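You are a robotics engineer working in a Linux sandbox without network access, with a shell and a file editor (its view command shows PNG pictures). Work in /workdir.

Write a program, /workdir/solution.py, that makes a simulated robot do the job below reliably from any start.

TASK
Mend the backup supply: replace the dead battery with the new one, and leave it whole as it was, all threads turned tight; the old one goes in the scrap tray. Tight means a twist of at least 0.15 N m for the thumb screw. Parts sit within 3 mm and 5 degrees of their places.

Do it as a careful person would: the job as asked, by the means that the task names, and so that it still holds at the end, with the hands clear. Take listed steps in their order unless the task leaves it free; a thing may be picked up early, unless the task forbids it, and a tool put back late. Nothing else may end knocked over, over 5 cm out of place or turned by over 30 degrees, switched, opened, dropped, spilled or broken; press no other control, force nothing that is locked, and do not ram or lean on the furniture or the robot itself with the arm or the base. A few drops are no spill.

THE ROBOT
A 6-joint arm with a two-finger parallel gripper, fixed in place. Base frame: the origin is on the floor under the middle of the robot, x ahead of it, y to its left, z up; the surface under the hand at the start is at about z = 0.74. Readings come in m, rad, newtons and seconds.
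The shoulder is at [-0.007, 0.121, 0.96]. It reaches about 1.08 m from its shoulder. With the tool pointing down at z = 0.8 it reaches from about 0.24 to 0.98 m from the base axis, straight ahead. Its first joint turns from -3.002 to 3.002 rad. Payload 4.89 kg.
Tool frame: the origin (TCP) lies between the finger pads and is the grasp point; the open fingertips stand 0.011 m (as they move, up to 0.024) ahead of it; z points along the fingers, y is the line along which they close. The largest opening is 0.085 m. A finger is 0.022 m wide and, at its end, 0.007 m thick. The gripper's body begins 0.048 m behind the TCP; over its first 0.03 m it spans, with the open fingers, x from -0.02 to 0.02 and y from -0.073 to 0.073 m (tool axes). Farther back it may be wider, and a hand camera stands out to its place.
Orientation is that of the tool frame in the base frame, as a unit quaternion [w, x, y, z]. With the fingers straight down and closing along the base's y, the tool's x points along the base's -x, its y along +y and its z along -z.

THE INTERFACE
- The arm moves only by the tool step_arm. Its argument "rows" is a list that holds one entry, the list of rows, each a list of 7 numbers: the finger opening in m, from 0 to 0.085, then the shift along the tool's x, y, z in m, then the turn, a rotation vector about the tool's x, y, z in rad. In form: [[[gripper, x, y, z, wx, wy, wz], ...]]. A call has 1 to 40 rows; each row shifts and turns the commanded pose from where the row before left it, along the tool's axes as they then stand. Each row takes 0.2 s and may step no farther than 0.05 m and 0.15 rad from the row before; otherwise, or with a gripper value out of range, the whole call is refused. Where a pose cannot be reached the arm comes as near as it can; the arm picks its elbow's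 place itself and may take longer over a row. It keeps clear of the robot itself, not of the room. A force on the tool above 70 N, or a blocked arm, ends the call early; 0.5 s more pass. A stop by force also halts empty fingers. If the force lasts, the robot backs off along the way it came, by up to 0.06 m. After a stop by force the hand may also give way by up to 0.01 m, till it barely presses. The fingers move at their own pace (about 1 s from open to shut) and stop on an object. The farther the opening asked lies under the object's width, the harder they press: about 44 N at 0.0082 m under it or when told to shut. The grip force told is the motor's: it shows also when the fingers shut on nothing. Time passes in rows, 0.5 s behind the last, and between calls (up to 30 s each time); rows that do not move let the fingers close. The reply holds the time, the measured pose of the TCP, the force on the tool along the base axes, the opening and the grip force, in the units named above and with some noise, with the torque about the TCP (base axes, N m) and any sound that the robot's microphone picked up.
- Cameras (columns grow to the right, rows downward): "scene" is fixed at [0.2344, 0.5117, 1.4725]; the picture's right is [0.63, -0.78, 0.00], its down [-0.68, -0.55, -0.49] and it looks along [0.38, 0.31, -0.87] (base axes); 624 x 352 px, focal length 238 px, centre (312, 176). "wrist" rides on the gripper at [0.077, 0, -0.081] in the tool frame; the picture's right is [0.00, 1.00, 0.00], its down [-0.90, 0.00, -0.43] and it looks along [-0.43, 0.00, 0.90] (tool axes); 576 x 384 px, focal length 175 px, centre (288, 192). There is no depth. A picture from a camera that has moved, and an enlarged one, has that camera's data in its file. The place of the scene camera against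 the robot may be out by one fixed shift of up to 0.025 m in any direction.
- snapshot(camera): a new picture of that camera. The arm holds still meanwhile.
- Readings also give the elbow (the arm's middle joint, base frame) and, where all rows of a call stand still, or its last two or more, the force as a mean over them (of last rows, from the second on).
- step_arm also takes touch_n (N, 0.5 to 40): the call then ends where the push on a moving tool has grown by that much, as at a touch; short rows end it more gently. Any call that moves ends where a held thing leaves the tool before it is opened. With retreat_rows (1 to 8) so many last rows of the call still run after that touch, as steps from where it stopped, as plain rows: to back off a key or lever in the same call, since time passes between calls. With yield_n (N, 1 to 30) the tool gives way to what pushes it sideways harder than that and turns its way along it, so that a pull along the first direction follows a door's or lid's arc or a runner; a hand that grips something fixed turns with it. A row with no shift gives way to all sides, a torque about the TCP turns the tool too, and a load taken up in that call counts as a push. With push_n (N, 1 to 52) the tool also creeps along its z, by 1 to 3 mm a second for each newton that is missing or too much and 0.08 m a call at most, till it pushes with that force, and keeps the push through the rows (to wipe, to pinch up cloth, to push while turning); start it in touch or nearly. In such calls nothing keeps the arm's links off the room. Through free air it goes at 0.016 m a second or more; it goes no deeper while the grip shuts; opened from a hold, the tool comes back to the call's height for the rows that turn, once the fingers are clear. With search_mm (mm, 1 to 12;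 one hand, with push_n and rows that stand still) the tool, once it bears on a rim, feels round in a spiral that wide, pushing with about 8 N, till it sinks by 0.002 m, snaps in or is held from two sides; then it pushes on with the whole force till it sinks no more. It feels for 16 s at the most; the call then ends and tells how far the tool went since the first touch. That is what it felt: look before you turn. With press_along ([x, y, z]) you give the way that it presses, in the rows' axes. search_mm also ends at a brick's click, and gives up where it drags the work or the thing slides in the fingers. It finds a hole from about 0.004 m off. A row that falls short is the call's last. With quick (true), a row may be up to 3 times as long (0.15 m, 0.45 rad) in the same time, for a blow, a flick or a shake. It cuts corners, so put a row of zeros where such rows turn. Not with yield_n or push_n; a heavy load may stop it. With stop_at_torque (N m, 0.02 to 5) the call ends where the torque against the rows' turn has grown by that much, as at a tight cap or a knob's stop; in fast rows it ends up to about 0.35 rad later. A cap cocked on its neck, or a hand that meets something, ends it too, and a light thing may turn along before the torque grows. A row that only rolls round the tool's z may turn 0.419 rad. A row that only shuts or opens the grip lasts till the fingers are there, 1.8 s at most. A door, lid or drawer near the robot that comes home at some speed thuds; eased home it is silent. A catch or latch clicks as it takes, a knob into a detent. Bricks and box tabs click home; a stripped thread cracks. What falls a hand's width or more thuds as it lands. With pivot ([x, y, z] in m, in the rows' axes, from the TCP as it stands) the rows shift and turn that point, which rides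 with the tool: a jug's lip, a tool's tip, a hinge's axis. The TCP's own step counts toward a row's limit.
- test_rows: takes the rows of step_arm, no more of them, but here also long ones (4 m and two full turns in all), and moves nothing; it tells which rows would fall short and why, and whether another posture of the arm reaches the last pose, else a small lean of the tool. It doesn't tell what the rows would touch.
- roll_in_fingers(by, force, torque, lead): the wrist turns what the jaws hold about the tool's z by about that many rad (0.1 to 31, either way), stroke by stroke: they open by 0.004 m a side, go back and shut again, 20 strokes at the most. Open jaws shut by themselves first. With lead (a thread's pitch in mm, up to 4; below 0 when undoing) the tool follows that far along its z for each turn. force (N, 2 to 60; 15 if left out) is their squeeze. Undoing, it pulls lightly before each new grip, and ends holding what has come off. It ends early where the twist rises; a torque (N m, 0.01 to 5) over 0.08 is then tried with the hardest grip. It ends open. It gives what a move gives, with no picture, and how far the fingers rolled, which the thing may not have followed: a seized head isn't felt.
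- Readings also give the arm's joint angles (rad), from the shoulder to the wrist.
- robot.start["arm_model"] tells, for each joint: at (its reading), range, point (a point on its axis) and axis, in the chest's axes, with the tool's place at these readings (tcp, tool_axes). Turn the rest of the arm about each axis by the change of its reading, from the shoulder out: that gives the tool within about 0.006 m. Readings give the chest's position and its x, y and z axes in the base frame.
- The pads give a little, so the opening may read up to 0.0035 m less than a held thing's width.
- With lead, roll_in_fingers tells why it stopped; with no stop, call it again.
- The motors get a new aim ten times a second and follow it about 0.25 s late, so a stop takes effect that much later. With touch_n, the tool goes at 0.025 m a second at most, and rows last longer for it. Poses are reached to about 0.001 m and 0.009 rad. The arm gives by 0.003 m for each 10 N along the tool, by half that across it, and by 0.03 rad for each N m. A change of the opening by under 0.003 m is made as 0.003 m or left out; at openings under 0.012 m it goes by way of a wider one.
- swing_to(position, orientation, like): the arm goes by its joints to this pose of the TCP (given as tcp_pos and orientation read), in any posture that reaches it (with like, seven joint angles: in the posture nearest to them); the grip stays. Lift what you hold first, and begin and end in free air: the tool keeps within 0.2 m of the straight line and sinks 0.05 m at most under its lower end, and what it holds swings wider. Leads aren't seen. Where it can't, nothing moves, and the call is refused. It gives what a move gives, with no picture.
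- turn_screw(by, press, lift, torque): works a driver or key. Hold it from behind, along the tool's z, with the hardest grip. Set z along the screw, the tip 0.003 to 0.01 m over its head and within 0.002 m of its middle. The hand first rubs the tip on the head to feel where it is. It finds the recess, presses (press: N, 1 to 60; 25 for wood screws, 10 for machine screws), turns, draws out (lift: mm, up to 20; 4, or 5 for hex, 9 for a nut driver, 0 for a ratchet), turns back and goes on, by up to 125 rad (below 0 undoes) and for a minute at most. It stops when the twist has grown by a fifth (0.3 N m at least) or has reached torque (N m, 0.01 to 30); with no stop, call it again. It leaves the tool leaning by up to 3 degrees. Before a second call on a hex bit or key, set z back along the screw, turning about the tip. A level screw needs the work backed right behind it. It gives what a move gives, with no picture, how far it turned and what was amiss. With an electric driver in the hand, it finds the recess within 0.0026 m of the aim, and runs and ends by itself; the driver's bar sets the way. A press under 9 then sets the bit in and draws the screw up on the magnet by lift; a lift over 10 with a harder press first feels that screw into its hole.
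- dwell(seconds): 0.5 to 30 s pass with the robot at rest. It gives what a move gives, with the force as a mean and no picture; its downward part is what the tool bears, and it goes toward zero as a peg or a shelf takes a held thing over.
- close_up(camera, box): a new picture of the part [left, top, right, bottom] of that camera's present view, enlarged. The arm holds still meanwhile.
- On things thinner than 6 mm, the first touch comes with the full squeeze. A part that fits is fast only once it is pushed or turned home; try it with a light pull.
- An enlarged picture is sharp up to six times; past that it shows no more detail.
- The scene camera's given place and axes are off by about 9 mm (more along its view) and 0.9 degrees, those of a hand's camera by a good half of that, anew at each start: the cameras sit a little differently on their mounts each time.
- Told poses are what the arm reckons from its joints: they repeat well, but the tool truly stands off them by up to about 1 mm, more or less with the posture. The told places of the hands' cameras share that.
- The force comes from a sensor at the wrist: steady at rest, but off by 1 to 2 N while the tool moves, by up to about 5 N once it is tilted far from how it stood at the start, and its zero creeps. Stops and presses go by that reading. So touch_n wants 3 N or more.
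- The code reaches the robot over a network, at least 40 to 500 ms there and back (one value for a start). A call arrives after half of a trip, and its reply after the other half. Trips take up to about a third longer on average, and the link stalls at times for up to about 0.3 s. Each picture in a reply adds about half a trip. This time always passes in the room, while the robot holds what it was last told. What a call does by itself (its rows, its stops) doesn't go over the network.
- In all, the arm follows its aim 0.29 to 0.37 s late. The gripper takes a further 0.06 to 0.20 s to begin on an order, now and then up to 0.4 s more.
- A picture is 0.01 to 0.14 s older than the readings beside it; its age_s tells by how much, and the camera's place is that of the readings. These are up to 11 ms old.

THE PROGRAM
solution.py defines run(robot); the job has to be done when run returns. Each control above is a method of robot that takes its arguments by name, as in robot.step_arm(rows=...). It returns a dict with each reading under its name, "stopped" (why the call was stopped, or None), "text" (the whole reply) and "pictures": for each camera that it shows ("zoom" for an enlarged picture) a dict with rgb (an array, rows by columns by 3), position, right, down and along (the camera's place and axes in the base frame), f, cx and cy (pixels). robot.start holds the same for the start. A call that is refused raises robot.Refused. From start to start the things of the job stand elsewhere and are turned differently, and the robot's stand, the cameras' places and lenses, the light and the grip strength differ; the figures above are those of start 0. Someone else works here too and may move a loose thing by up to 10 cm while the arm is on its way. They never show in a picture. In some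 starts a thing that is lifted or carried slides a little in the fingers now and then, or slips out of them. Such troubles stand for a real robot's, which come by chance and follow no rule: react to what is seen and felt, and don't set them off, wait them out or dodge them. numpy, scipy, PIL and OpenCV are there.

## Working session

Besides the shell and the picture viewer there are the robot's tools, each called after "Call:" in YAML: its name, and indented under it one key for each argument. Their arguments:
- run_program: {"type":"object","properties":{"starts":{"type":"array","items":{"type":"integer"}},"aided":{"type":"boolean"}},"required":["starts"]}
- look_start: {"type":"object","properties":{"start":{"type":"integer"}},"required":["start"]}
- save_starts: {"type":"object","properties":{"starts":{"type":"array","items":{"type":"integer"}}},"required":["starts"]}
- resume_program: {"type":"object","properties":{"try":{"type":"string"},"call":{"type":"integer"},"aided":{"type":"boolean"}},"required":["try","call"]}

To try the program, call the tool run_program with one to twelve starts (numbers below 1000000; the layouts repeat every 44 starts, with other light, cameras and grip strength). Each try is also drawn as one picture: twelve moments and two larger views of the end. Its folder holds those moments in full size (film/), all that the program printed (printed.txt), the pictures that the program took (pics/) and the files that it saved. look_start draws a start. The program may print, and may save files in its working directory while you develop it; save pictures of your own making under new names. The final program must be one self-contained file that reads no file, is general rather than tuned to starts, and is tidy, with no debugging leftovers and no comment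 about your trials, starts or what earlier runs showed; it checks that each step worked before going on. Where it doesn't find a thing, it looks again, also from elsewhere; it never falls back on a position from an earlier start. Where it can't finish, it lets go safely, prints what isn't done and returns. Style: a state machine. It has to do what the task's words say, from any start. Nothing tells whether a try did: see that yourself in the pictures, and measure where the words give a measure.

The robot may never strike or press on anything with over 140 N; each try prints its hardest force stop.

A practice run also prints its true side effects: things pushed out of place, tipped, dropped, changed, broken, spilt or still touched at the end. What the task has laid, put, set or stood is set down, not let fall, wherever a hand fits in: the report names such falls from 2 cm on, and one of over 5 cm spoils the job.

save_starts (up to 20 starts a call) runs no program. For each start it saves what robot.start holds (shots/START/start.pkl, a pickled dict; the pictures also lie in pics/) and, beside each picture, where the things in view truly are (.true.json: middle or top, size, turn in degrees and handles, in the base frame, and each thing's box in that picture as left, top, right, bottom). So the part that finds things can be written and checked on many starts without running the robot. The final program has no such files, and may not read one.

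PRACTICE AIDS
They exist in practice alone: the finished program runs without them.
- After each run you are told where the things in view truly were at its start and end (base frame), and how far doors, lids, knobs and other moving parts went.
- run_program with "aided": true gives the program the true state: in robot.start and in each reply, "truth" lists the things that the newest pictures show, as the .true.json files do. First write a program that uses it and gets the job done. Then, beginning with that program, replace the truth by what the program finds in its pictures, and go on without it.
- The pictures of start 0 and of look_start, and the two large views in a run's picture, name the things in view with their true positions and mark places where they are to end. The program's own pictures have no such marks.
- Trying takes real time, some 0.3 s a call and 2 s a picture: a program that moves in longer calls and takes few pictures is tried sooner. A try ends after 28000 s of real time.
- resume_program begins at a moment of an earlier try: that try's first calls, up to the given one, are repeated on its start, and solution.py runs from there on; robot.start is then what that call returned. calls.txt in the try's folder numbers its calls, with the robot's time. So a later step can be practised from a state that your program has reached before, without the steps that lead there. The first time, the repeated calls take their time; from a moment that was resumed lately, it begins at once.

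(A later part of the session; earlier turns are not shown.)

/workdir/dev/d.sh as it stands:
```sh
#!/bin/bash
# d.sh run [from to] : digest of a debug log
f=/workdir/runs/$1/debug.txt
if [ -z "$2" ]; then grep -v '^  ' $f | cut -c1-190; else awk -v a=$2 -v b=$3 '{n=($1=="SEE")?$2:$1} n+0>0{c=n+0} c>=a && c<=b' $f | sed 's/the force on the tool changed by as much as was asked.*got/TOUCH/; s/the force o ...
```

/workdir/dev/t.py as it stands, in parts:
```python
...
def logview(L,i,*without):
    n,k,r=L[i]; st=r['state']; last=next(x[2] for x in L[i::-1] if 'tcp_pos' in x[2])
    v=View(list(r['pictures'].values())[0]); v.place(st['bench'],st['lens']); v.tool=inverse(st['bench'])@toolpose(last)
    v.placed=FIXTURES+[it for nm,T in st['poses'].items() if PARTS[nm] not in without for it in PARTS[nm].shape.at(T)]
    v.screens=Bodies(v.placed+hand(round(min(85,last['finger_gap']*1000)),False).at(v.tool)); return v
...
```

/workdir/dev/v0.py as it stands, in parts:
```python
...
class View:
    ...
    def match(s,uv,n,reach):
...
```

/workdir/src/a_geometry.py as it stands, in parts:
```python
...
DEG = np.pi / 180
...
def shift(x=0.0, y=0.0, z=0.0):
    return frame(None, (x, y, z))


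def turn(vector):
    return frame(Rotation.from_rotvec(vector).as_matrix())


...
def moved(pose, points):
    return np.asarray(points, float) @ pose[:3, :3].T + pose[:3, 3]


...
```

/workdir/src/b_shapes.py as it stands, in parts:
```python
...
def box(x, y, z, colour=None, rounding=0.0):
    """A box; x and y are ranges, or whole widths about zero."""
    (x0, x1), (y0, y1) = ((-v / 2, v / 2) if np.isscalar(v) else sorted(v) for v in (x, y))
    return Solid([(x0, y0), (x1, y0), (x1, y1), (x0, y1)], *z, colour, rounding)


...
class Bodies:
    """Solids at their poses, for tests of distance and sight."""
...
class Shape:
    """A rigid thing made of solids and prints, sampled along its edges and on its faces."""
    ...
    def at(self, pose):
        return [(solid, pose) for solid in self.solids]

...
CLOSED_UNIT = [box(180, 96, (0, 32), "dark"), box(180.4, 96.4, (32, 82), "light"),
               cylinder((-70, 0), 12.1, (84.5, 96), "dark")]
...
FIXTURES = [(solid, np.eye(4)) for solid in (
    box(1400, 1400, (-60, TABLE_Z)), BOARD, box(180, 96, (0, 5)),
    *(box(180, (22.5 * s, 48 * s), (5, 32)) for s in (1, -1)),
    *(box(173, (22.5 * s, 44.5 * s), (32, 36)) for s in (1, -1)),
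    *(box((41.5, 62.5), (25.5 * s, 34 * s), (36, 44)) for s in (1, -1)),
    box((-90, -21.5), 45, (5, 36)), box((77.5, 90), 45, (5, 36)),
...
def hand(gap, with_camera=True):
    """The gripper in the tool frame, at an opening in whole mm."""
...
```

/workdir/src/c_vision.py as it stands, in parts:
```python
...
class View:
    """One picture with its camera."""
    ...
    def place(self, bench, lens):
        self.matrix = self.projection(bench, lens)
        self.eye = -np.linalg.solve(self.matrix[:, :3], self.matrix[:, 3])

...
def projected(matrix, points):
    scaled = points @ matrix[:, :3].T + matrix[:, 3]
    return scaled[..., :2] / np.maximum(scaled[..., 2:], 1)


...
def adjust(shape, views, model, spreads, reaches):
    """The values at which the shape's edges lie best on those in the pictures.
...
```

```bash
cd /workdir; cat > dev/moves.py <<'E'
exec(open('/workdir/dev/t.py').read())
for run in sys.argv[1:]:
    f=open(f'/workdir/runs/{run}/log.pkl','rb'); i=-1; last={}
    import re
    m=re.match(r'  (\d+) dwel',open(f'/workdir/runs/{run}/debug.txt').read()); i+=int(m[1])-1 if m else 0
    while 1:
        try: n,k,r=pickle.load(f)
        except Exception: break
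        i+=1
        for t in (r.get('truth') or []) if r.get('pictures') else []:
            if t['name'] in('backup supply unit','grey job board','scrap tray'):
                v=np.r_[np.array(t['centre'])*1000,t['yaw']]
                if t['name'] not in last: last[t['name']]=(v,v)
                elif np.abs(v-last[t['name']][1]).max()>.5:
                    d=v-last[t['name']][0]; print(run,i,t['name'],np.round(moved(turn(Z*45*DEG),d[:3]),1),d[3]); last[t['name']]=(last[t['name']][0],v)
E
python dev/moves.py 015_start0 015_start15; dev/d.sh 015_start15 | sed -n '3,62p' | cut -c1-170
```

```text
015_start0 195 backup supply unit [ 0.  -1.4  0. ] -1.0
015_start0 228 grey job board [0.7 0.7 0. ] 0.0
015_start0 240 backup supply unit [ 0.7 -0.7  0. ] -1.0
015_start0 263 backup supply unit [0. 0. 0.] -1.0
015_start0 286 grey job board [-0.   1.4  0. ] 0.0
015_start0 379 backup supply unit [-0.7 -0.7  0. ] -1.0
015_start0 389 backup supply unit [0. 0. 0.] -1.0
015_start0 399 scrap tray [-0.7  0.7  0. ] 0.0
015_start0 416 backup supply unit [-0.7 -0.7  0. ] -1.0
015_start0 447 backup supply unit [0. 0. 0.] -1.0
015_start0 453 backup supply unit [-0.7 -0.7  0. ] -1.0
015_start0 463 backup supply unit [0. 0. 0.] -1.0
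015_start0 491 backup supply unit [-0.7 -0.7  0. ] -1.0
015_start0 537 backup supply unit [0. 0. 0.] -1.0
015_start0 568 backup supply unit [-0.7 -0.7  0. ] -1.0
015_start0 574 backup supply unit [0. 0. 0.] -1.0
015_start0 588 scrap tray [-0.   1.4  0. ] 0.0
015_start0 605 backup supply unit [-0.7 -0.7  0. ] -1.0
015_start0 630 backup supply unit [0. 0. 0.] -1.0
015_start0 630 grey job board [0.7 2.1 0. ] 0.0
015_start0 658 grey job board [-0.   2.8  0. ] 0.0
015_start0 682 backup supply unit [-0.7  0.7  0. ] -1.0
015_start0 771 backup supply unit [-1.4 -0.   0. ] -1.0
015_start0 791 backup supply unit [-0.7  0.7  0. ] -1.0
015_start0 819 scrap tray [-0.7  2.1  0. ] 0.0
015_start0 853 backup supply unit [-1.4 -0.   0. ] -1.0
015_start0 863 backup supply unit [-0.7  0.7  0. ] -1.0
015_start0 891 backup supply unit [-1.4 -0.   0. ] -1.0
015_start0 902 backup supply unit [-0.7  0.7  0. ] -1.0
015_start0 938 backup supply unit [0. 0. 0.] -1.0
015_start0 944 backup supply unit [-0.7  0.7  0. ] -1.0
015_start0 1029 grey job board [0.7 3.5 0. ] 0.0
015_start0 1042 backup supply unit [-0.7  0.7  0. ] -2.0
015_start0 1052 backup supply unit [-0.7  0.7  0. ] -1.0
015_start0 1057 scrap tray [-0.   2.8  0. ] 0.0
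015_start0 1091 grey job board [-0.   4.2  0. ] 0.0
015_start0 1098 backup supply unit [-0.7  0.7  0. ] -2.0
015_start0 1104 backup supply unit [-0.7  0.7  0. ] -1.0
015_start0 1128 backup supply unit [-0.7  0.7  0. ] -2.0
015_start0 1150 backup supply unit [-0.7  0.7  0. ] -1.0
015_start15 38 scrap tray [-0.7  0.7  0. ] 0.0
015_start15 216 scrap tray [0. 0. 0.] 0.0
015_start15 235 scrap tray [-0.7  0.7  0. ] 0.0
015_start15 241 backup supply unit [ 0.  -1.4  0. ] 1.0
015_start15 241 scrap tray [0. 0. 0.] 0.0
015_start15 247 scrap tray [-0.7  0.7  0. ] 0.0
015_start15 267 scrap tray [-0.   1.4  0. ] 0.0
015_start15 346 backup supply unit [-0.7 -2.1  0. ] 1.0
015_start15 389 backup supply unit [-0.7 -3.5  0. ] 2.0
015_start15 405 grey job board [0.7 0.7 0. ] 0.0
015_start15 421 backup supply unit [-1.4 -2.8  0. ] 2.0
015_start15 481 grey job board [-0.   1.4  0. ] 0.0
015_start15 545 scrap tray [-0.7  2.1  0. ] 0.0
015_start15 564 backup supply unit [-0.7 -2.1  0. ] 2.0
015_start15 614 backup supply unit [-1.4 -1.4  0. ] 2.0
015_start15 659 scrap tray [-0.   2.8  0. ] 0.0
015_start15 778 grey job board [-0.7  2.1  0. ] 0.0
015_start15 797 grey job board [-0.   2.8  0. ] 0.0
015_start15 813 backup supply unit [-0.7 -0.7  0. ] 2.0
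015_start15 820 backup supply unit [-2.1 -2.1  0. ] 2.0
015_start15 850 scrap tray [-0.7  3.5  0. ] 0.0
015_start15 895 backup supply unit [-1.4 -1.4  0. ] 2.0
015_start15 968 scrap tray [-0.   4.2  0. ] 0.0
015_start15 990 backup supply unit [-2.1 -0.7  0. ] 2.0
015_start15 1068 backup supply unit [-1.4 -0.   0. ] 2.0
015_start15 1097 grey job board [0.7 3.5 0. ] 0.0
015_start15 1110 grey job board [-0.   4.2  0. ] 0.0
015_start15 1118 backup supply unit [-2.1 -0.7  0. ] 2.0
015_start15 1118 grey job board [0.7 3.5 0. ] 0.0
015_start15 1124 grey job board [-0.   4.2  0. ] 0.0
015_start15 1168 scrap tray [-0.7  4.9  0. ] 0.0
015_start15 1227 backup supply unit [-1.4 -0.   0. ] 2.0
015_start15 1289 backup supply unit [-2.1  0.7  0. ] 2.0
015_start15 1295 scrap tray [-0.   5.7  0. ] 0.0
SEE 22 new battery x2 q=0.05 (254.1 87.7 7.2) y1.6 u(20.2 32.6) d(9.1 7.7 -7.8) a(19.5 -11.3 3.6) 0.8s TRUE (318.3 142.4 28.6) yaw 7.0 tilt 0
SEE 26 new battery x2 q=0.73 (317.9 140.8 27.1) y7.6 u(0 -0.5) d(-0.4 -0.7 0.7) a(-0.4 0.1 0) 1.2s TRUE (318.3 142.4 28.6) yaw 7.0 tilt 0
STATE LOOSEN_SCREW after call 26
STATE REMOVE_COVER after call 36
SEE 38 scrap tray x1 q=0.72 (-245 79.8 16.5) y0.1 u(0 -0.1) d(0 -0.2 1.5) a(-0.1 0 0.1) 0.7s TRUE (-245.2 80.5 14.6) yaw 0.0 tilt 0
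PLAN cover grip (0 0 51.8) y0.0 u(0 0) open 34 goal (-220 -80 25) y0.0 u(0 0) 0.2s
SEE 40 cover x1 q=0.86 (-0.3 -0.4 57.1) y0.2 u(-0.3 -0.4) d(-0.3 -0.4 0.1) a(-0.2 0.2 0.2) 0.6s TRUE (0.3 0.8 64.6) yaw 0.0 tilt 0
SEE 44 cover x1 q=0.91 (-0.4 0.2 70.9) y0.0 u(-0.4 0.2) d(-0.2 -0.8 0) a(0 0.2 0) 0.5s TRUE (0.3 0.8 77.6) yaw 0.0 tilt 0
SEE 49 cover x1 q=0.88 (-219.7 -79.5 39.6) y0.1 u(-0.1 0) d(0.1 -0.3 -0.2) a(0 -0.1 0.1) 0.6s TRUE (-218.9 -78.6 46.6) yaw 0.0 tilt 0
SEE 54 cover x1 q=0.75 (-219.6 -79.4 24.9) y0.2 u(0 1.8) d(0 0.3 0.2) a(0.9 -0.1 0.1) 0.4s TRUE (-218.9 -78.6 31.6) yaw 0.0 tilt 0
STATE KEEP_SCREW after call 54
SEE 56 thumb screw x1 q=0.99 (-289.4 -79.8 59.6) y1.2 u(0.1 1.1) d(0.2 0.4 0.7) a(-0.4 -0.1 1.1) 0.6s TRUE (-288.9 -79.4 50.6) yaw 91.0 tilt 0
STATE REMOVE_CLAMP after call 56
PLAN battery clamp grip (0 0 26.8) y0.0 u(0 0) open 34 goal (70 -105 21) y-90.0 u(0 0) 0.4s
SEE 58 battery clamp x1 q=0.92 (51.7 -0.3 59.5) y-89.8 u(0.3 0) d(-0.3 -0.3 1.5) a(-0.2 0 0.2) 0.5s TRUE (52.6 0.8 54.6) yaw 0.0 tilt 0
SEE 62 battery clamp x1 q=0.80 (50.8 0.4 72.1) y-90.0 u(-0.4 0.1) d(-0.6 0 1) a(0.1 0 0.2) 0.6s TRUE (51.2 0.8 67.6) yaw 0.0 tilt 0
SEE 64 battery clamp x1 q=0.72 (69.9 -105.3 36.5) y-89.9 u(-0.4 0.2) d(-0.1 0.1 0) a(0 0 0.1) 0.8s TRUE (70.4 -104.5 31.6) yaw 0.0 tilt 0
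SEE 69 battery clamp x1 q=0.89 (69.9 -105.7 23.1) y-90.0 u(0.7 0.1) d(-0.5 -0.8 1.1) a(-0.6 0 -0.1) 0.6s TRUE (70.4 -104.5 16.6) yaw 0.0 tilt 0
STATE REMOVE_LINK after call 69
PLAN terminal link grip (0 0 17.8) y0.0 u(0 0) open 56 goal (-40 -105 13.3) y0.0 u(-25 0) 0.4s
SEE 71 terminal link x1 q=0.98 (-23.8 -0.7 66.5) y0.3 u(-0.1 -0.3) d(0.2 -0.7 1.7) a(-0.2 0.1 0.3) 0.7s TRUE (-23.1 0 60.6) yaw 0.0 tilt 0
SEE 75 terminal link x1 q=0.89 (-23.4 -0.8 79.4) y0.1 u(-0.1 -0.2) d(0.5 -1 1.4) a(0 0 0.2) 0.5s TRUE (-23.1 0 73.6) yaw 0.0 tilt 0
SEE 78 terminal link x1 q=0.94 (-40.7 -104.8 28.5) y0.2 u(-25.7 -0.3) d(-0.7 0.3 0.3) a(0 0.1 0.1) 0.6s TRUE (-42.1 -103.9 22.6) yaw 0.0 tilt 15
SEE 84 terminal link x1 q=0.97 (-40.6 -104.6 14) y-0.4 u(-24.9 -0.1) d(-0.2 0.2 -0.5) a(0.1 0 -0.2) 0.6s TRUE (-40.7 -103.9 8.6) yaw 0.0 tilt 14
STATE SCRAP_BATTERY after call 84
SEE 87 scrap tray x1 q=0.75 (-246.3 80.2 14.6) y-0.0 u(1.2 2.1) d(-1.3 0.4 -1.8) a(1.3 -0.7 -0.1) 0.5s TRUE (-245.2 80.5 14.6) yaw 0.0 tilt 0
PLAN dead battery grip (-3 0 30.6) y0.0 u(0 0) open 61 goal (-246.4 79.9 29.6) y-0.0 u(1.2 2.1) 0.6s
SEE 89 dead battery x1 q=0.86 (27.5 -0.5 31.8) y0.2 u(-0.1 0.1) d(-0.5 -0.5 0.8) a(0.1 0 0.2) 0.7s TRUE (28.5 0.8 33.6) yaw 0.0 tilt 0
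SEE 93 dead battery x1 q=0.88 (27.6 -1 45.6) y0.0 u(0.1 -0.1) d(0.2 -0.8 0.7) a(0 -0.2 0.1) 0.4s TRUE (27.8 0.1 47.6) yaw 0.0 tilt 0
SEE 96 dead battery x1 q=0.94 (-247.4 79.7 43.5) y-0.0 u(-1.5 5.9) d(-0.1 0.1 -4.1) a(0 0.9 0.1) 0.3s TRUE (-246.6 80.5 45.6) yaw 0.0 tilt 4
SEE 98 scrap tray x1 q=0.73 (-244.7 80.2 11.4) y0.0 u(0.9 -7.1) d(1.6 0 -3.2) a(-5.3 0.2 0) 0.3s TRUE (-245.2 80.5 14.6) yaw 0.0 tilt 0
SEE 99 dead battery x1 q=0.94 (-246.9 80 48.2) y-0.0 u(0.3 5.5) d(-0.2 0.2 0.1) a(0 -0.1 0) 0.4s TRUE (-246.6 80.5 50.6) yaw 0.0 tilt 3
SEE 103 dead battery x1 q=0.84 (27.8 0.7 84.9) y0.0 u(0.2 0.1) d(-0.3 -0.2 0.2) a(0 0.1 0) 0.4s TRUE (28.5 2.2 86.6) yaw 0.0 tilt 0
SEE 108 dead battery x1 q=0.87 (28.4 0.2 32) y0.2 u(-0.1 -0.2) d(0 0.3 -0.3) a(-0.2 0.3 0) 0.5s TRUE (29.3 1.5 33.6) yaw 0.0 tilt 0
SETBACK the place for the dead battery is not as it was
STATE SCRAP_BATTERY after call 108
SEE 110 scrap tray x1 q=0.75 (-245.2 80.3 11.4) y0.2 u(0.5 0) d(-0.5 0.1 0) a(4 0.2 0.2) 0.5s TRUE (-245.2 80.5 14.6) yaw 0.0 tilt 0
PLAN dead battery grip (-3 0 30.6) y0.0 u(0 0) open 61 goal (-228.2 80.3 26.5) y0.2 u(0.5 0) 0.3s
SEE 112 dead battery x1 q=0.87 (28.2 0.1 31.9) y0.2 u(0 0) d(-0.2 -0.1 -0.1) a(0.1 0 0) 0.6s TRUE (29.3 1.5 33.6) yaw 0.0 tilt 0
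SEE 116 dead battery x1 q=0.87 (28.1 -1.1 43.9) y0.4 u(0.1 0.1) d(0.6 -1 -0.4) a(0 -0.3 0.1) 0.6s TRUE (29.3 0.1 45.6) yaw 0.0 tilt 0
SEE 119 dead battery x1 q=0.93 (-227.8 80.2 68.3) y0.3 u(-0.2 3.6) d(-0.3 0.2 0.2) a(0 0 0.1) 0.4s TRUE (-227.5 81.2 70.6) yaw 0.0 tilt 2
SEE 120 scrap tray x1 q=0.63 (-245.3 80.6 14.5) y0.4 u(-3.1 -3) d(-0.2 0.4 3.1) a(-1.7 2 0.2) 0.5s TRUE (-245.2 80.5 14.6) yaw 0.0 tilt 0
SEE 126 dead battery x1 q=0.88 (-227.6 79.8 30.9) y-0.2 u(0.2 -0.5) d(0.2 -0.1 -0.8) a(-2.2 0 -0.4) 0.4s TRUE (-226.8 80.5 32.6) yaw 0.0 tilt 0
STATE FIT_BATTERY after call 126
PLAN new battery grip (-3 0 30.6) y180.0 u(0 0) open 61 goal (28 0 31) y0.0 u(0 0) 0.5s
SEE 129 new battery x1 q=0.85 (318.3 141 26.6) y7.6 u(-0.4 0.1) d(0.4 0.2 -0.5) a(0.4 0.3 0) 0.5s TRUE (318.3 142.4 28.6) yaw 8.0 tilt 0
SEE 134 new battery x1 q=0.28 (318.8 142.7 35.4) y8.3 u(0.2 24.6) d(-0.1 1.5 -2.7) a(-0.2 -0.3 -0.2) 0.3s TRUE (319.1 137.5 39.6) yaw 8.0 tilt 0
SETBACK the new battery is not in the fingers as it was
STATE FIT_BATTERY after call 138
SEE 142 new battery x2 q=0.78 (318.5 136.6 26.7) y8.2 u(0.1 0.2) d(-0.4 -4.7 -0.4) a(-14 -2.3 -0.4) 1.0s TRUE (319.1 137.5 28.6) yaw 8.0 tilt 0
SEE 146 new battery x2 q=0.72 (318.5 136.2 27.5) y8.2 u(-0.1 1) d(0 -0.4 0.8) a(0.4 0.2 -0.1) 1.2s TRUE (319.1 137.5 28.6) yaw 8.0 tilt 0
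SEE 150 new battery x2 q=0.72 (318.5 136.4 27.3) y8.2 u(-0.2 1.1) d(-0.1 -0.3 0.8) a(0.4 0.5 0.1) 1.1s TRUE (319.1 137.5 28.6) yaw 8.0 tilt 0
SEE 154 new battery x2 q=0.73 (318.4 136.3 27.3) y8.2 u(-0.2 1) d(-0.1 -0.2 0.6) a(0.4 0.2 -0.1) 1.4s TRUE (319.1 137.5 28.6) yaw 8.0 tilt 0
PLAN new battery grip (-3 0 30.6) y180.0 u(0 0) open 61 goal (28 0 31) y0.0 u(0 0) 0.1s
SEE 156 new battery x1 q=0.85 (318.7 137 26.7) y8.3 u(-0.4 0.3) d(0.3 0.7 -0.6) a(-0.4 0.1 0.1) 0.6s TRUE (319.1 137.5 28.6) yaw 8.0 tilt 0
SEE 161 new battery x1 q=0.29 (319.3 139.1 36.3) y8.7 u(0.3 22) d(0 1.1 -1.4) a(0.1 -0.5 -0.3) 0.4s TRUE (319.8 135.4 39.6) yaw 9.0 tilt 1
SETBACK the new battery is not in the fingers as it was
STATE FIT_BATTERY after call 165
SEE 169 new battery x2 q=0.79 (319 134.5 26.5) y8.8 u(0 0.2) d(-0.1 -3.7 -0.4) a(-12.3 -2.2 -0.1) 1.0s TRUE (319.8 135.4 28.6) yaw 9.0 tilt 0
SEE 173 new battery x2 q=0.73 (319 134.2 27.1) y8.7 u(-0.1 0.9) d(0 -0.4 0.6) a(0.4 0.1 -0.1) 1.4s TRUE (319.8 135.4 28.6) yaw 9.0 tilt 0
```

```bash
cd /workdir && dev/d.sh 015_start0 106 215 | sed 's/ TRUE / T/; s/ [0-9.]*s T/ T/' | grep -v 'gap=85' | cut -c1-165
```

```text
  106 step3 t=424.0 (214.7 17.2 115.6) y-105.6 u(1 0.3) F(0.6 -0.1 -0.1) gap=61.7/0.1
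  107 step4 t=425.8 (214.6 17.3 147.4) y-105.6 u(1 0.3) F(0.6 0.1 -0.2) gap=61.7/0.2
STATE FIT_BATTERY after call 107
SEE 111 new battery x2 q=0.15 (228 12 59.2) y-117.3 u(-9.2 -12.7) d(14.9 -2.1 -25.5) a(8.3 4.5 -11.3) T(231.4 16.9 29) yaw -117.0 tilt 0
SEE 115 new battery x2 q=0.72 (230.5 16.7 27.2) y-116.7 u(-0.3 0.8) d(0.5 0.1 -1.2) a(0 -0.9 0.4) T(231.4 16.9 29) yaw -117.0 tilt 0
SEE 119 new battery x2 q=0.54 (178.3 129 73.3) y-0.5 u(3.6 -24.3 -96.9) d(-6.8 -13.1 -0.3) a(-21.6 31.6 14.9) T(231.4 16.9 29) yaw -117.0 tilt 0
PLAN new battery grip (-3 0 30.6) y0.0 u(0 0) open 61 goal (28 0 31) y0.0 u(0 0) 0.1s
  120 step10 t=472.8 (231.1 19.2 90.4) y-116.7 u(0.1 -0.6) F(0.3 0.1 0.4) gap=61.1/0.0
SEE 121 new battery x1 q=0.86 (230.4 17.1 26.9) y-116.6 u(1.1 -0.3) d(-0.1 0.4 -0.3) a(-0.5 0.9 0) T(231.4 16.9 29) yaw -117.0 tilt 0
  122 step2 t=475.4 (232.4 20.5 89.6) y-116.7 u(1.2 0.2) F(-0.4 0 0.5) gap=61.1/0.1
  123 step12T5 t=478.8 (232.2 20.7 57.6) y-116.7 u(1.2 0) F(0.2 0.5 0.3) gap=61.1/0.0
  124 step3 t=481.2 (232.8 20.3 57.8) y-116.7 u(1.2 -0.2) F(2.5 -1.3 -0.2) gap=42.9/44.6
  125 step9T30 t=484.1 (232.3 20.1 71.1) y-116.7 u(1.2 0) F(-0.6 -0.1 -5.6) gap=42.9/44.2
SEE 126 new battery x1 q=0.80 (229.6 16.9 39.9) y-116.6 u(1 0) d(-0.9 0.3 -0.3) a(0.1 0 0.1) T(230.7 16.2 42) yaw -117.0 tilt 0
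  127 step21 t=490.3 (24.8 1.2 115.9) y-0.0 u(-0.2 0.1) F(0.6 0.3 -4.8) gap=42.9/43.7
SEE 128 new battery x1 q=0.76 (27.6 1.1 85) y0.1 u(-0.1 -0.1) d(-0.9 0.9 0.3) a(0 -0.2 0.1) T(29.2 1.4 87) yaw -0.0 tilt 1
  129 step2 t=492.8 (24.7 0.1 116.1) y-0.0 u(-0.2 0.1) F(0.6 0.1 -5) gap=42.9/44.0
  130 step6T5 t=495.0 (24.8 0.1 97.2) y-0.0 u(-0.2 0.1) F(0.1 0 -5.2) gap=42.9/43.6
  131 step22T12 t=500.2 (24.3 0.3 62.9) y-0.2 u(1.1 0) F(0.4 0.4 -2.4) gap=42.9/43.5 stopped in row 22: TOUCH
  132 step3 t=502.6 (24.2 0 62.9) y-0.1 u(1.1 0) F(-0.4 0.2 -0.3) gap=61.7/0.0
  133 step4 t=504.6 (23.5 0 94.5) y-0.1 u(1.1 0) F(0.1 0.8 -0.1) gap=61.7/0.1
SEE 134 new battery x1 q=0.69 (27.4 0.5 31.8) y0.3 u(1 -0.7) d(0 0.3 -0.2) a(-0.4 0.1 0.4) T(28.4 0.7 34) yaw -0.0 tilt 0
STATE FIT_LINK after call 134
PLAN terminal link grip (0 0 17.8) y0.0 u(0 0) open 56 goal (-24 0 64.8) y0.0 u(0 0) 0.1s
  135 step9 t=508.6 (-28.1 -104.9 62.2) y-0.2 u(-25.1 0.1 -96.8) F(-0.1 0 0.3) gap=56.4/0.1
SEE 136 terminal link x1 q=0.96 (-39.9 -104.6 14.1) y-0.0 u(-25.1 -0.3) d(0.2 0.1 0.1) a(0 0 0) T(-40.2 -104.6 9) yaw -0.0 tilt 14
  137 step12T5 t=513.3 (-35.8 -104.9 31.3) y0.3 u(-25 0.2 -96.8) F(0.2 -0.2 -0.1) gap=56.4/0.0
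  138 step3 t=515.9 (-35.8 -104.9 31.4) y0.3 u(-25 0.2 -96.8) F(0.3 -0.3 0.6) gap=38.0/43.8
  139 step9T30 t=518.8 (-36 -105 45.3) y0.3 u(-25 0.2 -96.8) F(-0.4 -0.1 -0.8) gap=38.0/43.4
SEE 140 terminal link x1 q=0.91 (-40 -105 27.9) y0.3 u(-25.3 -0.2) d(0.1 0 -0.1) a(0 0.1 -0.1) T(-40.2 -104.6 23) yaw -0.0 tilt 14
  141 step13 t=523.7 (-24.1 0.5 105.5) y-0.0 u(0.2 -0.1) F(0.1 -0.1 -0.3) gap=38.0/44.4
SEE 142 terminal link x1 q=0.89 (-23.3 0.6 87.9) y-0.1 u(0.3 0.1) d(0.3 0.1 0.3) a(0 -0.2 0) T(-22.5 0.7 83) yaw -0.0 tilt 0
  143 step4T5 t=526.9 (-24.2 0.6 94.4) y-0.0 u(0.2 -0.1) F(-0.3 0 -0.6) gap=38.0/43.8
  144 step21T32 t=532.1 (-24.4 -0.2 83.7) y0.1 u(0.1 0.2) F(1 -6.9 26.8) gap=38.0/43.8 heard: snap
  145 step3 t=534.9 (-24.4 -0.2 83.7) y0.1 u(0.1 0.2) F(0 0 -0.5) gap=56.1/0.0
  146 step4 t=536.7 (-24.5 -0.1 102.7) y0.1 u(0.1 0.2) F(0.2 -0.2 -0.4) gap=56.1/0.1
SEE 147 terminal link x1 q=0.97 (-23.5 -0.1 66.4) y0.1 u(-0.1 -0.6) d(0.1 0.1 0.3) a(-0.2 0.2 0.1) T(-23.2 0 61) yaw -0.0 tilt 0
STATE FIT_CLAMP after call 147
PLAN battery clamp grip (0 0 26.8) y0.0 u(0 0) open 34 goal (52 0 58) y-90.0 u(0 0) 0.1s
  148 step17 t=542.5 (69.4 -103.7 81.5) y-90.0 u(0.6 0.2) F(0.5 0.2 -0.2) gap=34.0/0.0
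SEE 149 battery clamp x1 q=0.82 (69.8 -104.5 22.7) y-89.8 u(0.7 0.3) d(-0.1 0.1 0) a(0.1 0 0) T(70.9 -103.9 17) yaw -0.0 tilt 0
  150 step12T5 t=547.0 (69.6 -103.8 49.8) y-89.8 u(0.8 -0.8) F(-0.3 0.6 0.1) gap=34.0/0.1
  151 step3 t=549.2 (69.5 -103.7 49.9) y-89.8 u(0.8 -0.8) F(-0.3 0.6 0.2) gap=15.8/44.3
  152 step9T30 t=552.0 (69.5 -103.9 63.2) y-89.8 u(0.8 -0.8) F(-0.1 0.2 -0.2) gap=15.8/44.5
SEE 153 battery clamp x1 q=0.65 (68.9 -103.9 35.5) y-89.7 u(-0.4 0.8) d(-0.8 0.8 -0.5) a(0.6 0 0.1) T(70.9 -103.9 31) yaw -0.0 tilt 2
  154 step12 t=556.6 (52.8 0.2 120.2) y-90.0 u(1.4 0.4) F(-0.3 -0.6 -0.1) gap=15.8/44.0
SEE 155 battery clamp x1 q=0.75 (52.1 0.2 92.2) y-89.6 u(0.1 -0.2) d(0.1 0.2 -0.3) a(0.1 0 0.2) T(53.2 0 88) yaw -0.0 tilt 2
  156 step7T5 t=560.4 (52.8 -0.3 97) y-90.4 u(1.4 0.3) F(0.5 0.2 -0.3) gap=15.8/43.4
  157 step21T32 t=565.7 (52.3 0.2 86.6) y-90.3 u(0.8 0.6) F(-0.1 -3.9 26.9) gap=15.8/43.7 heard: snap
  158 step3 t=568.5 (52.4 0.2 86.7) y-90.2 u(0.8 0.8) F(0 0.7 0.2) gap=33.7/0.0
  159 step4 t=570.3 (53.5 -0.2 105.5) y-90.2 u(1.6 0.9) F(0.3 -0.3 -0.9) gap=33.7/0.0
SEE 160 battery clamp x1 q=0.91 (52 -0.7 60) y-90.2 u(1.2 0.3) d(0.6 -1.1 1.4) a(-0.9 -0.4 -0.2) T(53.2 0 55) yaw -0.0 tilt 0
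PLAN battery clamp grip (0 0 26.8) y0.0 u(0 0) open 34 goal (52 0 58) y-90.0 u(0 0) 0.1s
  161 step6 t=573.8 (52.6 -0.1 118.2) y-90.2 u(1.5 0) F(0.3 0.3 -0.4) gap=33.7/0.0
SEE 162 battery clamp x1 q=0.91 (52 -0.5 60.1) y-90.2 u(1.2 0.2) d(0 0.2 0.2) a(0 0 0) T(53.2 0 55) yaw -0.0 tilt 0
  163 step2 t=576.2 (51.8 0.1 118.9) y-90.2 u(1.6 -0.2) F(0.6 0 0) gap=33.7/0.0
  164 step12T5 t=579.6 (51.7 0.1 86.7) y-90.2 u(1.5 0) F(0 0.1 -0.1) gap=33.7/0.1
  165 step3 t=581.8 (52.6 0.2 86.8) y-90.3 u(1.5 -0.5) F(2.2 0.1 0.1) gap=15.8/43.9
  166 step9T30 t=584.7 (51.7 0.2 100.5) y-90.2 u(1.4 -0.3) F(-0.2 0.1 -0.7) gap=15.8/44.0 heard: pop
SEE 167 battery clamp x1 q=0.82 (51.2 0.1 72.9) y-90.2 u(-0.3 0.3) d(-0.6 0.6 -0.9) a(0.9 0 0) T(52.5 0.7 68) yaw -0.0 tilt 1
  168 step6 t=588.1 (51.6 0 120.3) y-90.3 u(1.4 -0.3) F(0.3 0.4 -0.6) gap=15.8/43.9
  169 step2 t=589.5 (52.8 -0.3 120.1) y-89.7 u(1.4 -0.3) F(0.5 0.2 -0.6) gap=15.8/43.3
SEE 170 battery clamp x1 q=0.79 (52.1 -0.2 92.3) y-89.7 u(-0.6 0.3) d(-0.2 0.3 -0.3) a(0.2 0 0.1) T(53.2 0 88) yaw -0.0 tilt 1
  171 step7T5 t=593.2 (52.8 -0.2 96.7) y-90.3 u(2.4 -0.1) F(0 0.3 0) gap=15.8/43.5
  172 step21T32 t=598.6 (52.9 -0.1 86.8) y-90.2 u(2.2 0) F(0.4 -6.4 30.3) gap=15.8/43.9 heard: snap
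  173 step3 t=601.5 (53.1 -0.3 86.8) y-90.2 u(1.8 0.3) F(-0.2 1.1 0.4) gap=33.7/0.0
  174 step4 t=603.3 (52.8 0.6 105.3) y-90.2 u(1.8 0.3) F(-0.6 -0.1 -0.1) gap=33.7/0.0
SEE 175 battery clamp x1 q=0.85 (52.1 -1 59.9) y-90.2 u(0.9 0.1) d(-0.1 -0.7 1) a(-0.4 0 0) T(53.2 0 55) yaw -0.0 tilt 0
PLAN battery clamp grip (0 0 26.8) y0.0 u(0 0) open 34 goal (52 0 58) y-90.0 u(0 0) 0.1s
  176 step6 t=606.7 (51.6 -0.7 118.1) y-90.2 u(0.9 -0.7) F(-0.6 0.6 -0.1) gap=33.7/0.1
SEE 177 battery clamp x1 q=0.90 (52 -0.8 59.4) y-90.1 u(0.1 -0.7) d(-0.1 0.2 -0.5) a(0.5 0.4 0.1) T(53.2 0 55) yaw -0.0 tilt 0
  178 step2 t=609.2 (52.5 -1 117.8) y-89.7 u(0 0.4) F(-0.5 0.8 -0.1) gap=33.7/0.1
  179 step12T5 t=612.6 (52.2 -0.6 86.1) y-90.2 u(0 0.4) F(0 0.7 0) gap=33.7/0.2
  180 step3 t=614.8 (52.6 -0.6 86.1) y-90.2 u(-0.1 0.2) F(2.1 0.3 0.2) gap=15.8/44.0
  181 step9T30 t=617.6 (51.9 -1 100) y-90.2 u(0 0.4) F(0.1 0.6 -0.1) gap=15.8/44.0 heard: pop
SEE 182 battery clamp x1 q=0.79 (51.1 -0.6 72.7) y-90.2 u(-0.3 -0.4) d(-0.7 0.6 -0.6) a(0.2 0 0) T(52.5 -0.7 68) yaw -0.0 tilt 1
  183 step6 t=621.1 (52.6 -0.6 120) y-90.2 u(0 0.4) F(-0.5 0.5 -0.6) gap=15.8/43.4
SEE 184 battery clamp x1 q=0.78 (52 -0.2 92.7) y-90.1 u(-0.4 -0.4) d(0.1 -0.1 0) a(0.1 0 0.2) T(53.2 0 89) yaw -0.0 tilt 0
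  185 step7T5 t=624.8 (52.6 -0.5 95.6) y-90.2 u(0 0.4) F(-0.5 0.8 -0.2) gap=15.8/43.7
  186 step21T32 t=630.0 (52.8 -1.1 86.2) y-90.2 u(0.6 0.7) F(0.1 -7.8 29.6) gap=15.8/43.9 heard: snap
  187 step3 t=632.8 (52.8 -1.3 86.2) y-90.2 u(0.1 0.7) F(-0.3 0.8 -0.4) gap=33.7/0.0
  188 step4 t=634.6 (52.6 -0.8 104.1) y-90.2 u(0.3 -0.3) F(-0.4 0.1 -0.6) gap=33.7/0.0
SEE 189 battery clamp x1 q=0.88 (52 -1.4 59.7) y-90.3 u(0.7 0.1) d(0 -0.4 0.8) a(-0.3 -0.4 -0.2) T(52.5 -0.7 55) yaw -0.0 tilt 0
PLAN battery clamp grip (0 0 26.8) y0.0 u(0 0) open 34 goal (52 0 58) y-90.0 u(0 0) 0.1s
  190 step6 t=637.9 (51.7 -0.9 118.3) y-90.2 u(1.1 0) F(-0.3 0.6 -0.6) gap=33.7/0.0
SEE 191 battery clamp x1 q=0.92 (51.9 -1.7 60.1) y-90.3 u(1 0.1) d(-0.2 -0.4 0.4) a(-0.2 0 0) T(52.5 -0.7 55) yaw -0.0 tilt 0
  192 step12T5 t=642.4 (51.7 -0.9 87) y-90.2 u(1.1 0) F(-0.6 1.4 0.2) gap=33.7/0.0
  193 step3 t=644.6 (52.5 -0.8 87.2) y-90.2 u(1 -0.4) F(2.4 0.3 0.2) gap=15.8/44.1
  194 step9T30 t=647.5 (51.8 -1.2 100.1) y-90.2 u(1.1 0) F(0.1 0.6 -0.8) gap=15.8/43.7 heard: pop
SEE 195 battery clamp x1 q=0.83 (51.4 -1.3 71.7) y-90.3 u(-0.1 0) d(-0.5 0.8 -1.3) a(0.7 0 -0.1) T(52.5 -0.7 67) yaw -0.0 tilt 0
  196 step6 t=650.8 (52 0.6 120.8) y-89.7 u(1.7 0.1) F(-0.5 0.1 -0.6) gap=15.8/43.3
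SEE 197 battery clamp x1 q=0.78 (51.4 0.4 92.8) y-89.7 u(0.7 0) d(-0.1 0 0.4) a(-0.1 0 0.1) T(52.5 0.7 88) yaw -0.0 tilt 1
  198 step8T5 t=654.7 (51.8 0.5 96.2) y-89.7 u(0.9 -0.1) F(-0.2 1.2 -0.1) gap=15.8/43.6
  199 step2 t=656.1 (52.8 0.2 96.3) y-89.7 u(0.9 -0.1) F(-0.3 1.4 -0.2) gap=15.8/44.6
  200 step21T32 t=660.3 (52.9 0 93.8) y-89.8 u(1 -0.2) F(0.1 0 2.2) gap=15.8/44.0 stopped in row 17: TOUCH
  201 step4 t=662.2 (52.9 -0.1 101.4) y-89.7 u(0.9 -0.1) F(-0.4 0.6 0.1) gap=15.8/44.3
SEE 202 battery clamp x1 q=0.82 (52 -0.2 73.3) y-89.7 u(-0.3 0.2) d(-0.3 0 -0.1) a(0.1 0 0) T(53.2 0 69) yaw -0.0 tilt 0
  203 step3T5 t=665.0 (52.8 -0.1 96.2) y-90.2 u(1.1 0) F(-0.2 0.2 -0.2) gap=15.8/44.1
  204 step21T32 t=669.3 (52.8 -0.1 93.6) y-90.2 u(1.3 0.1) F(0.2 -2.9 2.8) gap=15.8/43.4 stopped in row 17: TOUCH
  205 step4 t=671.1 (52.8 0 100.5) y-90.2 u(0.9 -0.1) F(-0.1 0.2 -0.2) gap=15.8/43.4
SEE 206 battery clamp x1 q=0.84 (52.2 -0.1 72.5) y-90.2 u(-0.2 0.2) d(0.3 0 0.1) a(-0.1 0 0) T(53.2 0 68) yaw -0.0 tilt 0
  207 step2 t=673.8 (53.7 -0.1 100.7) y-90.2 u(0.9 -0.1) F(0 0.3 -0.8) gap=15.8/44.5
  208 step2T5 t=675.1 (53.8 0.9 97.5) y-90.2 u(0.9 -0.1) F(-0.4 0.8 -0.3) gap=15.8/43.8
  209 step21T32 t=679.6 (53.8 0.2 93.8) y-90.2 u(1.3 0.1) F(-0.4 -2.9 2.4) gap=15.8/43.9 stopped in row 17: TOUCH
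  210 step4 t=681.4 (53.7 0.1 100.8) y-90.2 u(0.9 -0.1) F(-0.7 0.3 -0.9) gap=15.8/44.0
SEE 211 battery clamp x1 q=0.83 (52.9 0 72.8) y-90.2 u(-0.2 0.2) d(-0.2 0 0) a(0 0 0) T(54.6 0 68) yaw -0.0 tilt 0
  212 step2 t=684.2 (51.6 0.3 100.9) y-89.7 u(0.9 -0.1) F(-0.4 0.3 -0.8) gap=15.8/43.5
  213 step2T5 t=685.6 (51.6 0.3 97.6) y-89.7 u(0.9 -0.1) F(-0.1 0.4 -0.3) gap=15.8/43.8
  214 step21T32 t=689.9 (51.4 0.1 93.4) y-89.8 u(0.8 0.1) F(-0.2 -0.6 2.3) gap=15.8/43.6 stopped in row 17: TOUCH
  215 step4 t=691.7 (51.6 0.1 101.2) y-89.7 u(0.8 0.1) F(-0.5 0.2 -0.4) gap=15.8/43.3
```

```bash
cd /workdir && cat >> dev/t.py <<'E'
def readlog(fn,upto=10**9):
    f=open(fn,'rb');out=[]
    class Lazy(dict):
        def __getitem__(s,k):
            v=dict.__getitem__(s,k); return cv2.imdecode(v,1) if k=='rgb' else v
    while len(out)<upto:
        try: n,k,r=pickle.load(f)
        except Exception: break
        r['pictures']={c:Lazy(p) for c,p in r.get('pictures',{}).items()}
        out.append((n,k,r))
    return out
def ortho(v,z,T=np.eye(4),x=(-100,100),y=(-56,56),s=8):
    X_,Y_=np.meshgrid(np.arange(x[0]*s,x[1]*s)/s,np.arange(y[1]*s,y[0]*s,-1)/s)
    px=projected(v.matrix@T,np.stack([X_,Y_,X_*0+z],-1)).astype(np.float32)
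    im=(255*(np.clip(cv2.remap(v.rgb,px,None,cv2.INTER_CUBIC),0,255)/255)**.6).astype(np.uint8)
    for a in range(x[0]//10*10,x[1],10):
        cv2.putText(im,str(a),((a-x[0])*s-10,12),0,.4,(255,255,0))
        for b in range(y[0]//10*10,y[1],10):
            cv2.drawMarker(im,((a-x[0])*s,(y[1]-b)*s),(255,255,0),0,5)
            cv2.putText(im,str(b),(0,(y[1]-b)*s),0,.4,(255,255,0))
    return im
E
cat > /tmp/a.py <<'E'
exec(open('/workdir/dev/t.py').read())
for run in ('015_start0','015_start15'):
    L=readlog(f'runs/{run}/log.pkl',140); st=L[40][2]['state']
    ids=[i for i in range(3,20) if L[i][0]=='close_up'][:6]; vs=[]
    for i in ids:
        L[i][2]['state']=st; v=logview(L,i); vs.append(v); v.screens=Bodies(hand(85,False).at(v.tool)+[(s,np.eye(4)) for s in CLOSED_UNIT])
    for name,sh,sz in (('top',Shape([box(180.4,96.4,(81.9,82),'light')]),(180.4,96.4)),('seam',Shape([box(180.4,96.4,(31.95,32.05),'light')]),(180.4,96.4)),('board',Shape([box(680,(-150,170),(-.1,0),'grey')]),(680,320))):
        val=adjust(sh,vs,lambda v:(shift(*v[:3])@turn(Z*v[5])@np.diag([1+v[3]/sz[0],1+v[4]/sz[1],1,1]),[w.matrix for w in vs]),np.array([3,3,3,3,3,.02]),[2,1,.7,.7])
        print(run,name,val)
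c=pickle.load(open('dev/cal0b.pkl','rb'))
L0=readlog('runs/015_start0/log.pkl',60); st=L0[40][2]['state']
ims=[]
def old(fn):
    p=json.load(open(fn+'.json')); p['rgb']=np.array(Image.open(fn+'.png').convert('RGB')); v=View(p); v.place(st['bench'],st['lens']); v.screens=Bodies(FIXTURES[:2]); return v
vs=[old(f'runs/008_start0/pics/{i}_zoom') for i in (132,135,137)]
top=np.hstack([np.clip(v.rgb,0,255).astype(np.uint8) for v in vs[1:]+[logview(L,134)]])
Image.fromarray(np.vstack([ortho(vs[0],37,x=(-108,108)),top])).save('pics/m.png')
E
python /tmp/a.py
```

```text
015_start0 top [ 0.08 -0.08  0.31  0.03 -0.02  0.  ]
015_start0 seam [-0.13 -0.42  0.41 -1.11 -0.79  0.  ]
015_start0 board [ 0.1  -0.14  0.27 -0.66 -0.79 -0.  ]
015_start15 top [ 0.03 -0.13  0.22 -0.26 -0.03  0.  ]
015_start15 seam [ 0.   -0.48  1.18 -0.52 -0.35  0.  ]
015_start15 board [ 0.   -0.02 -0.06 -0.13 -0.23 -0.  ]
```

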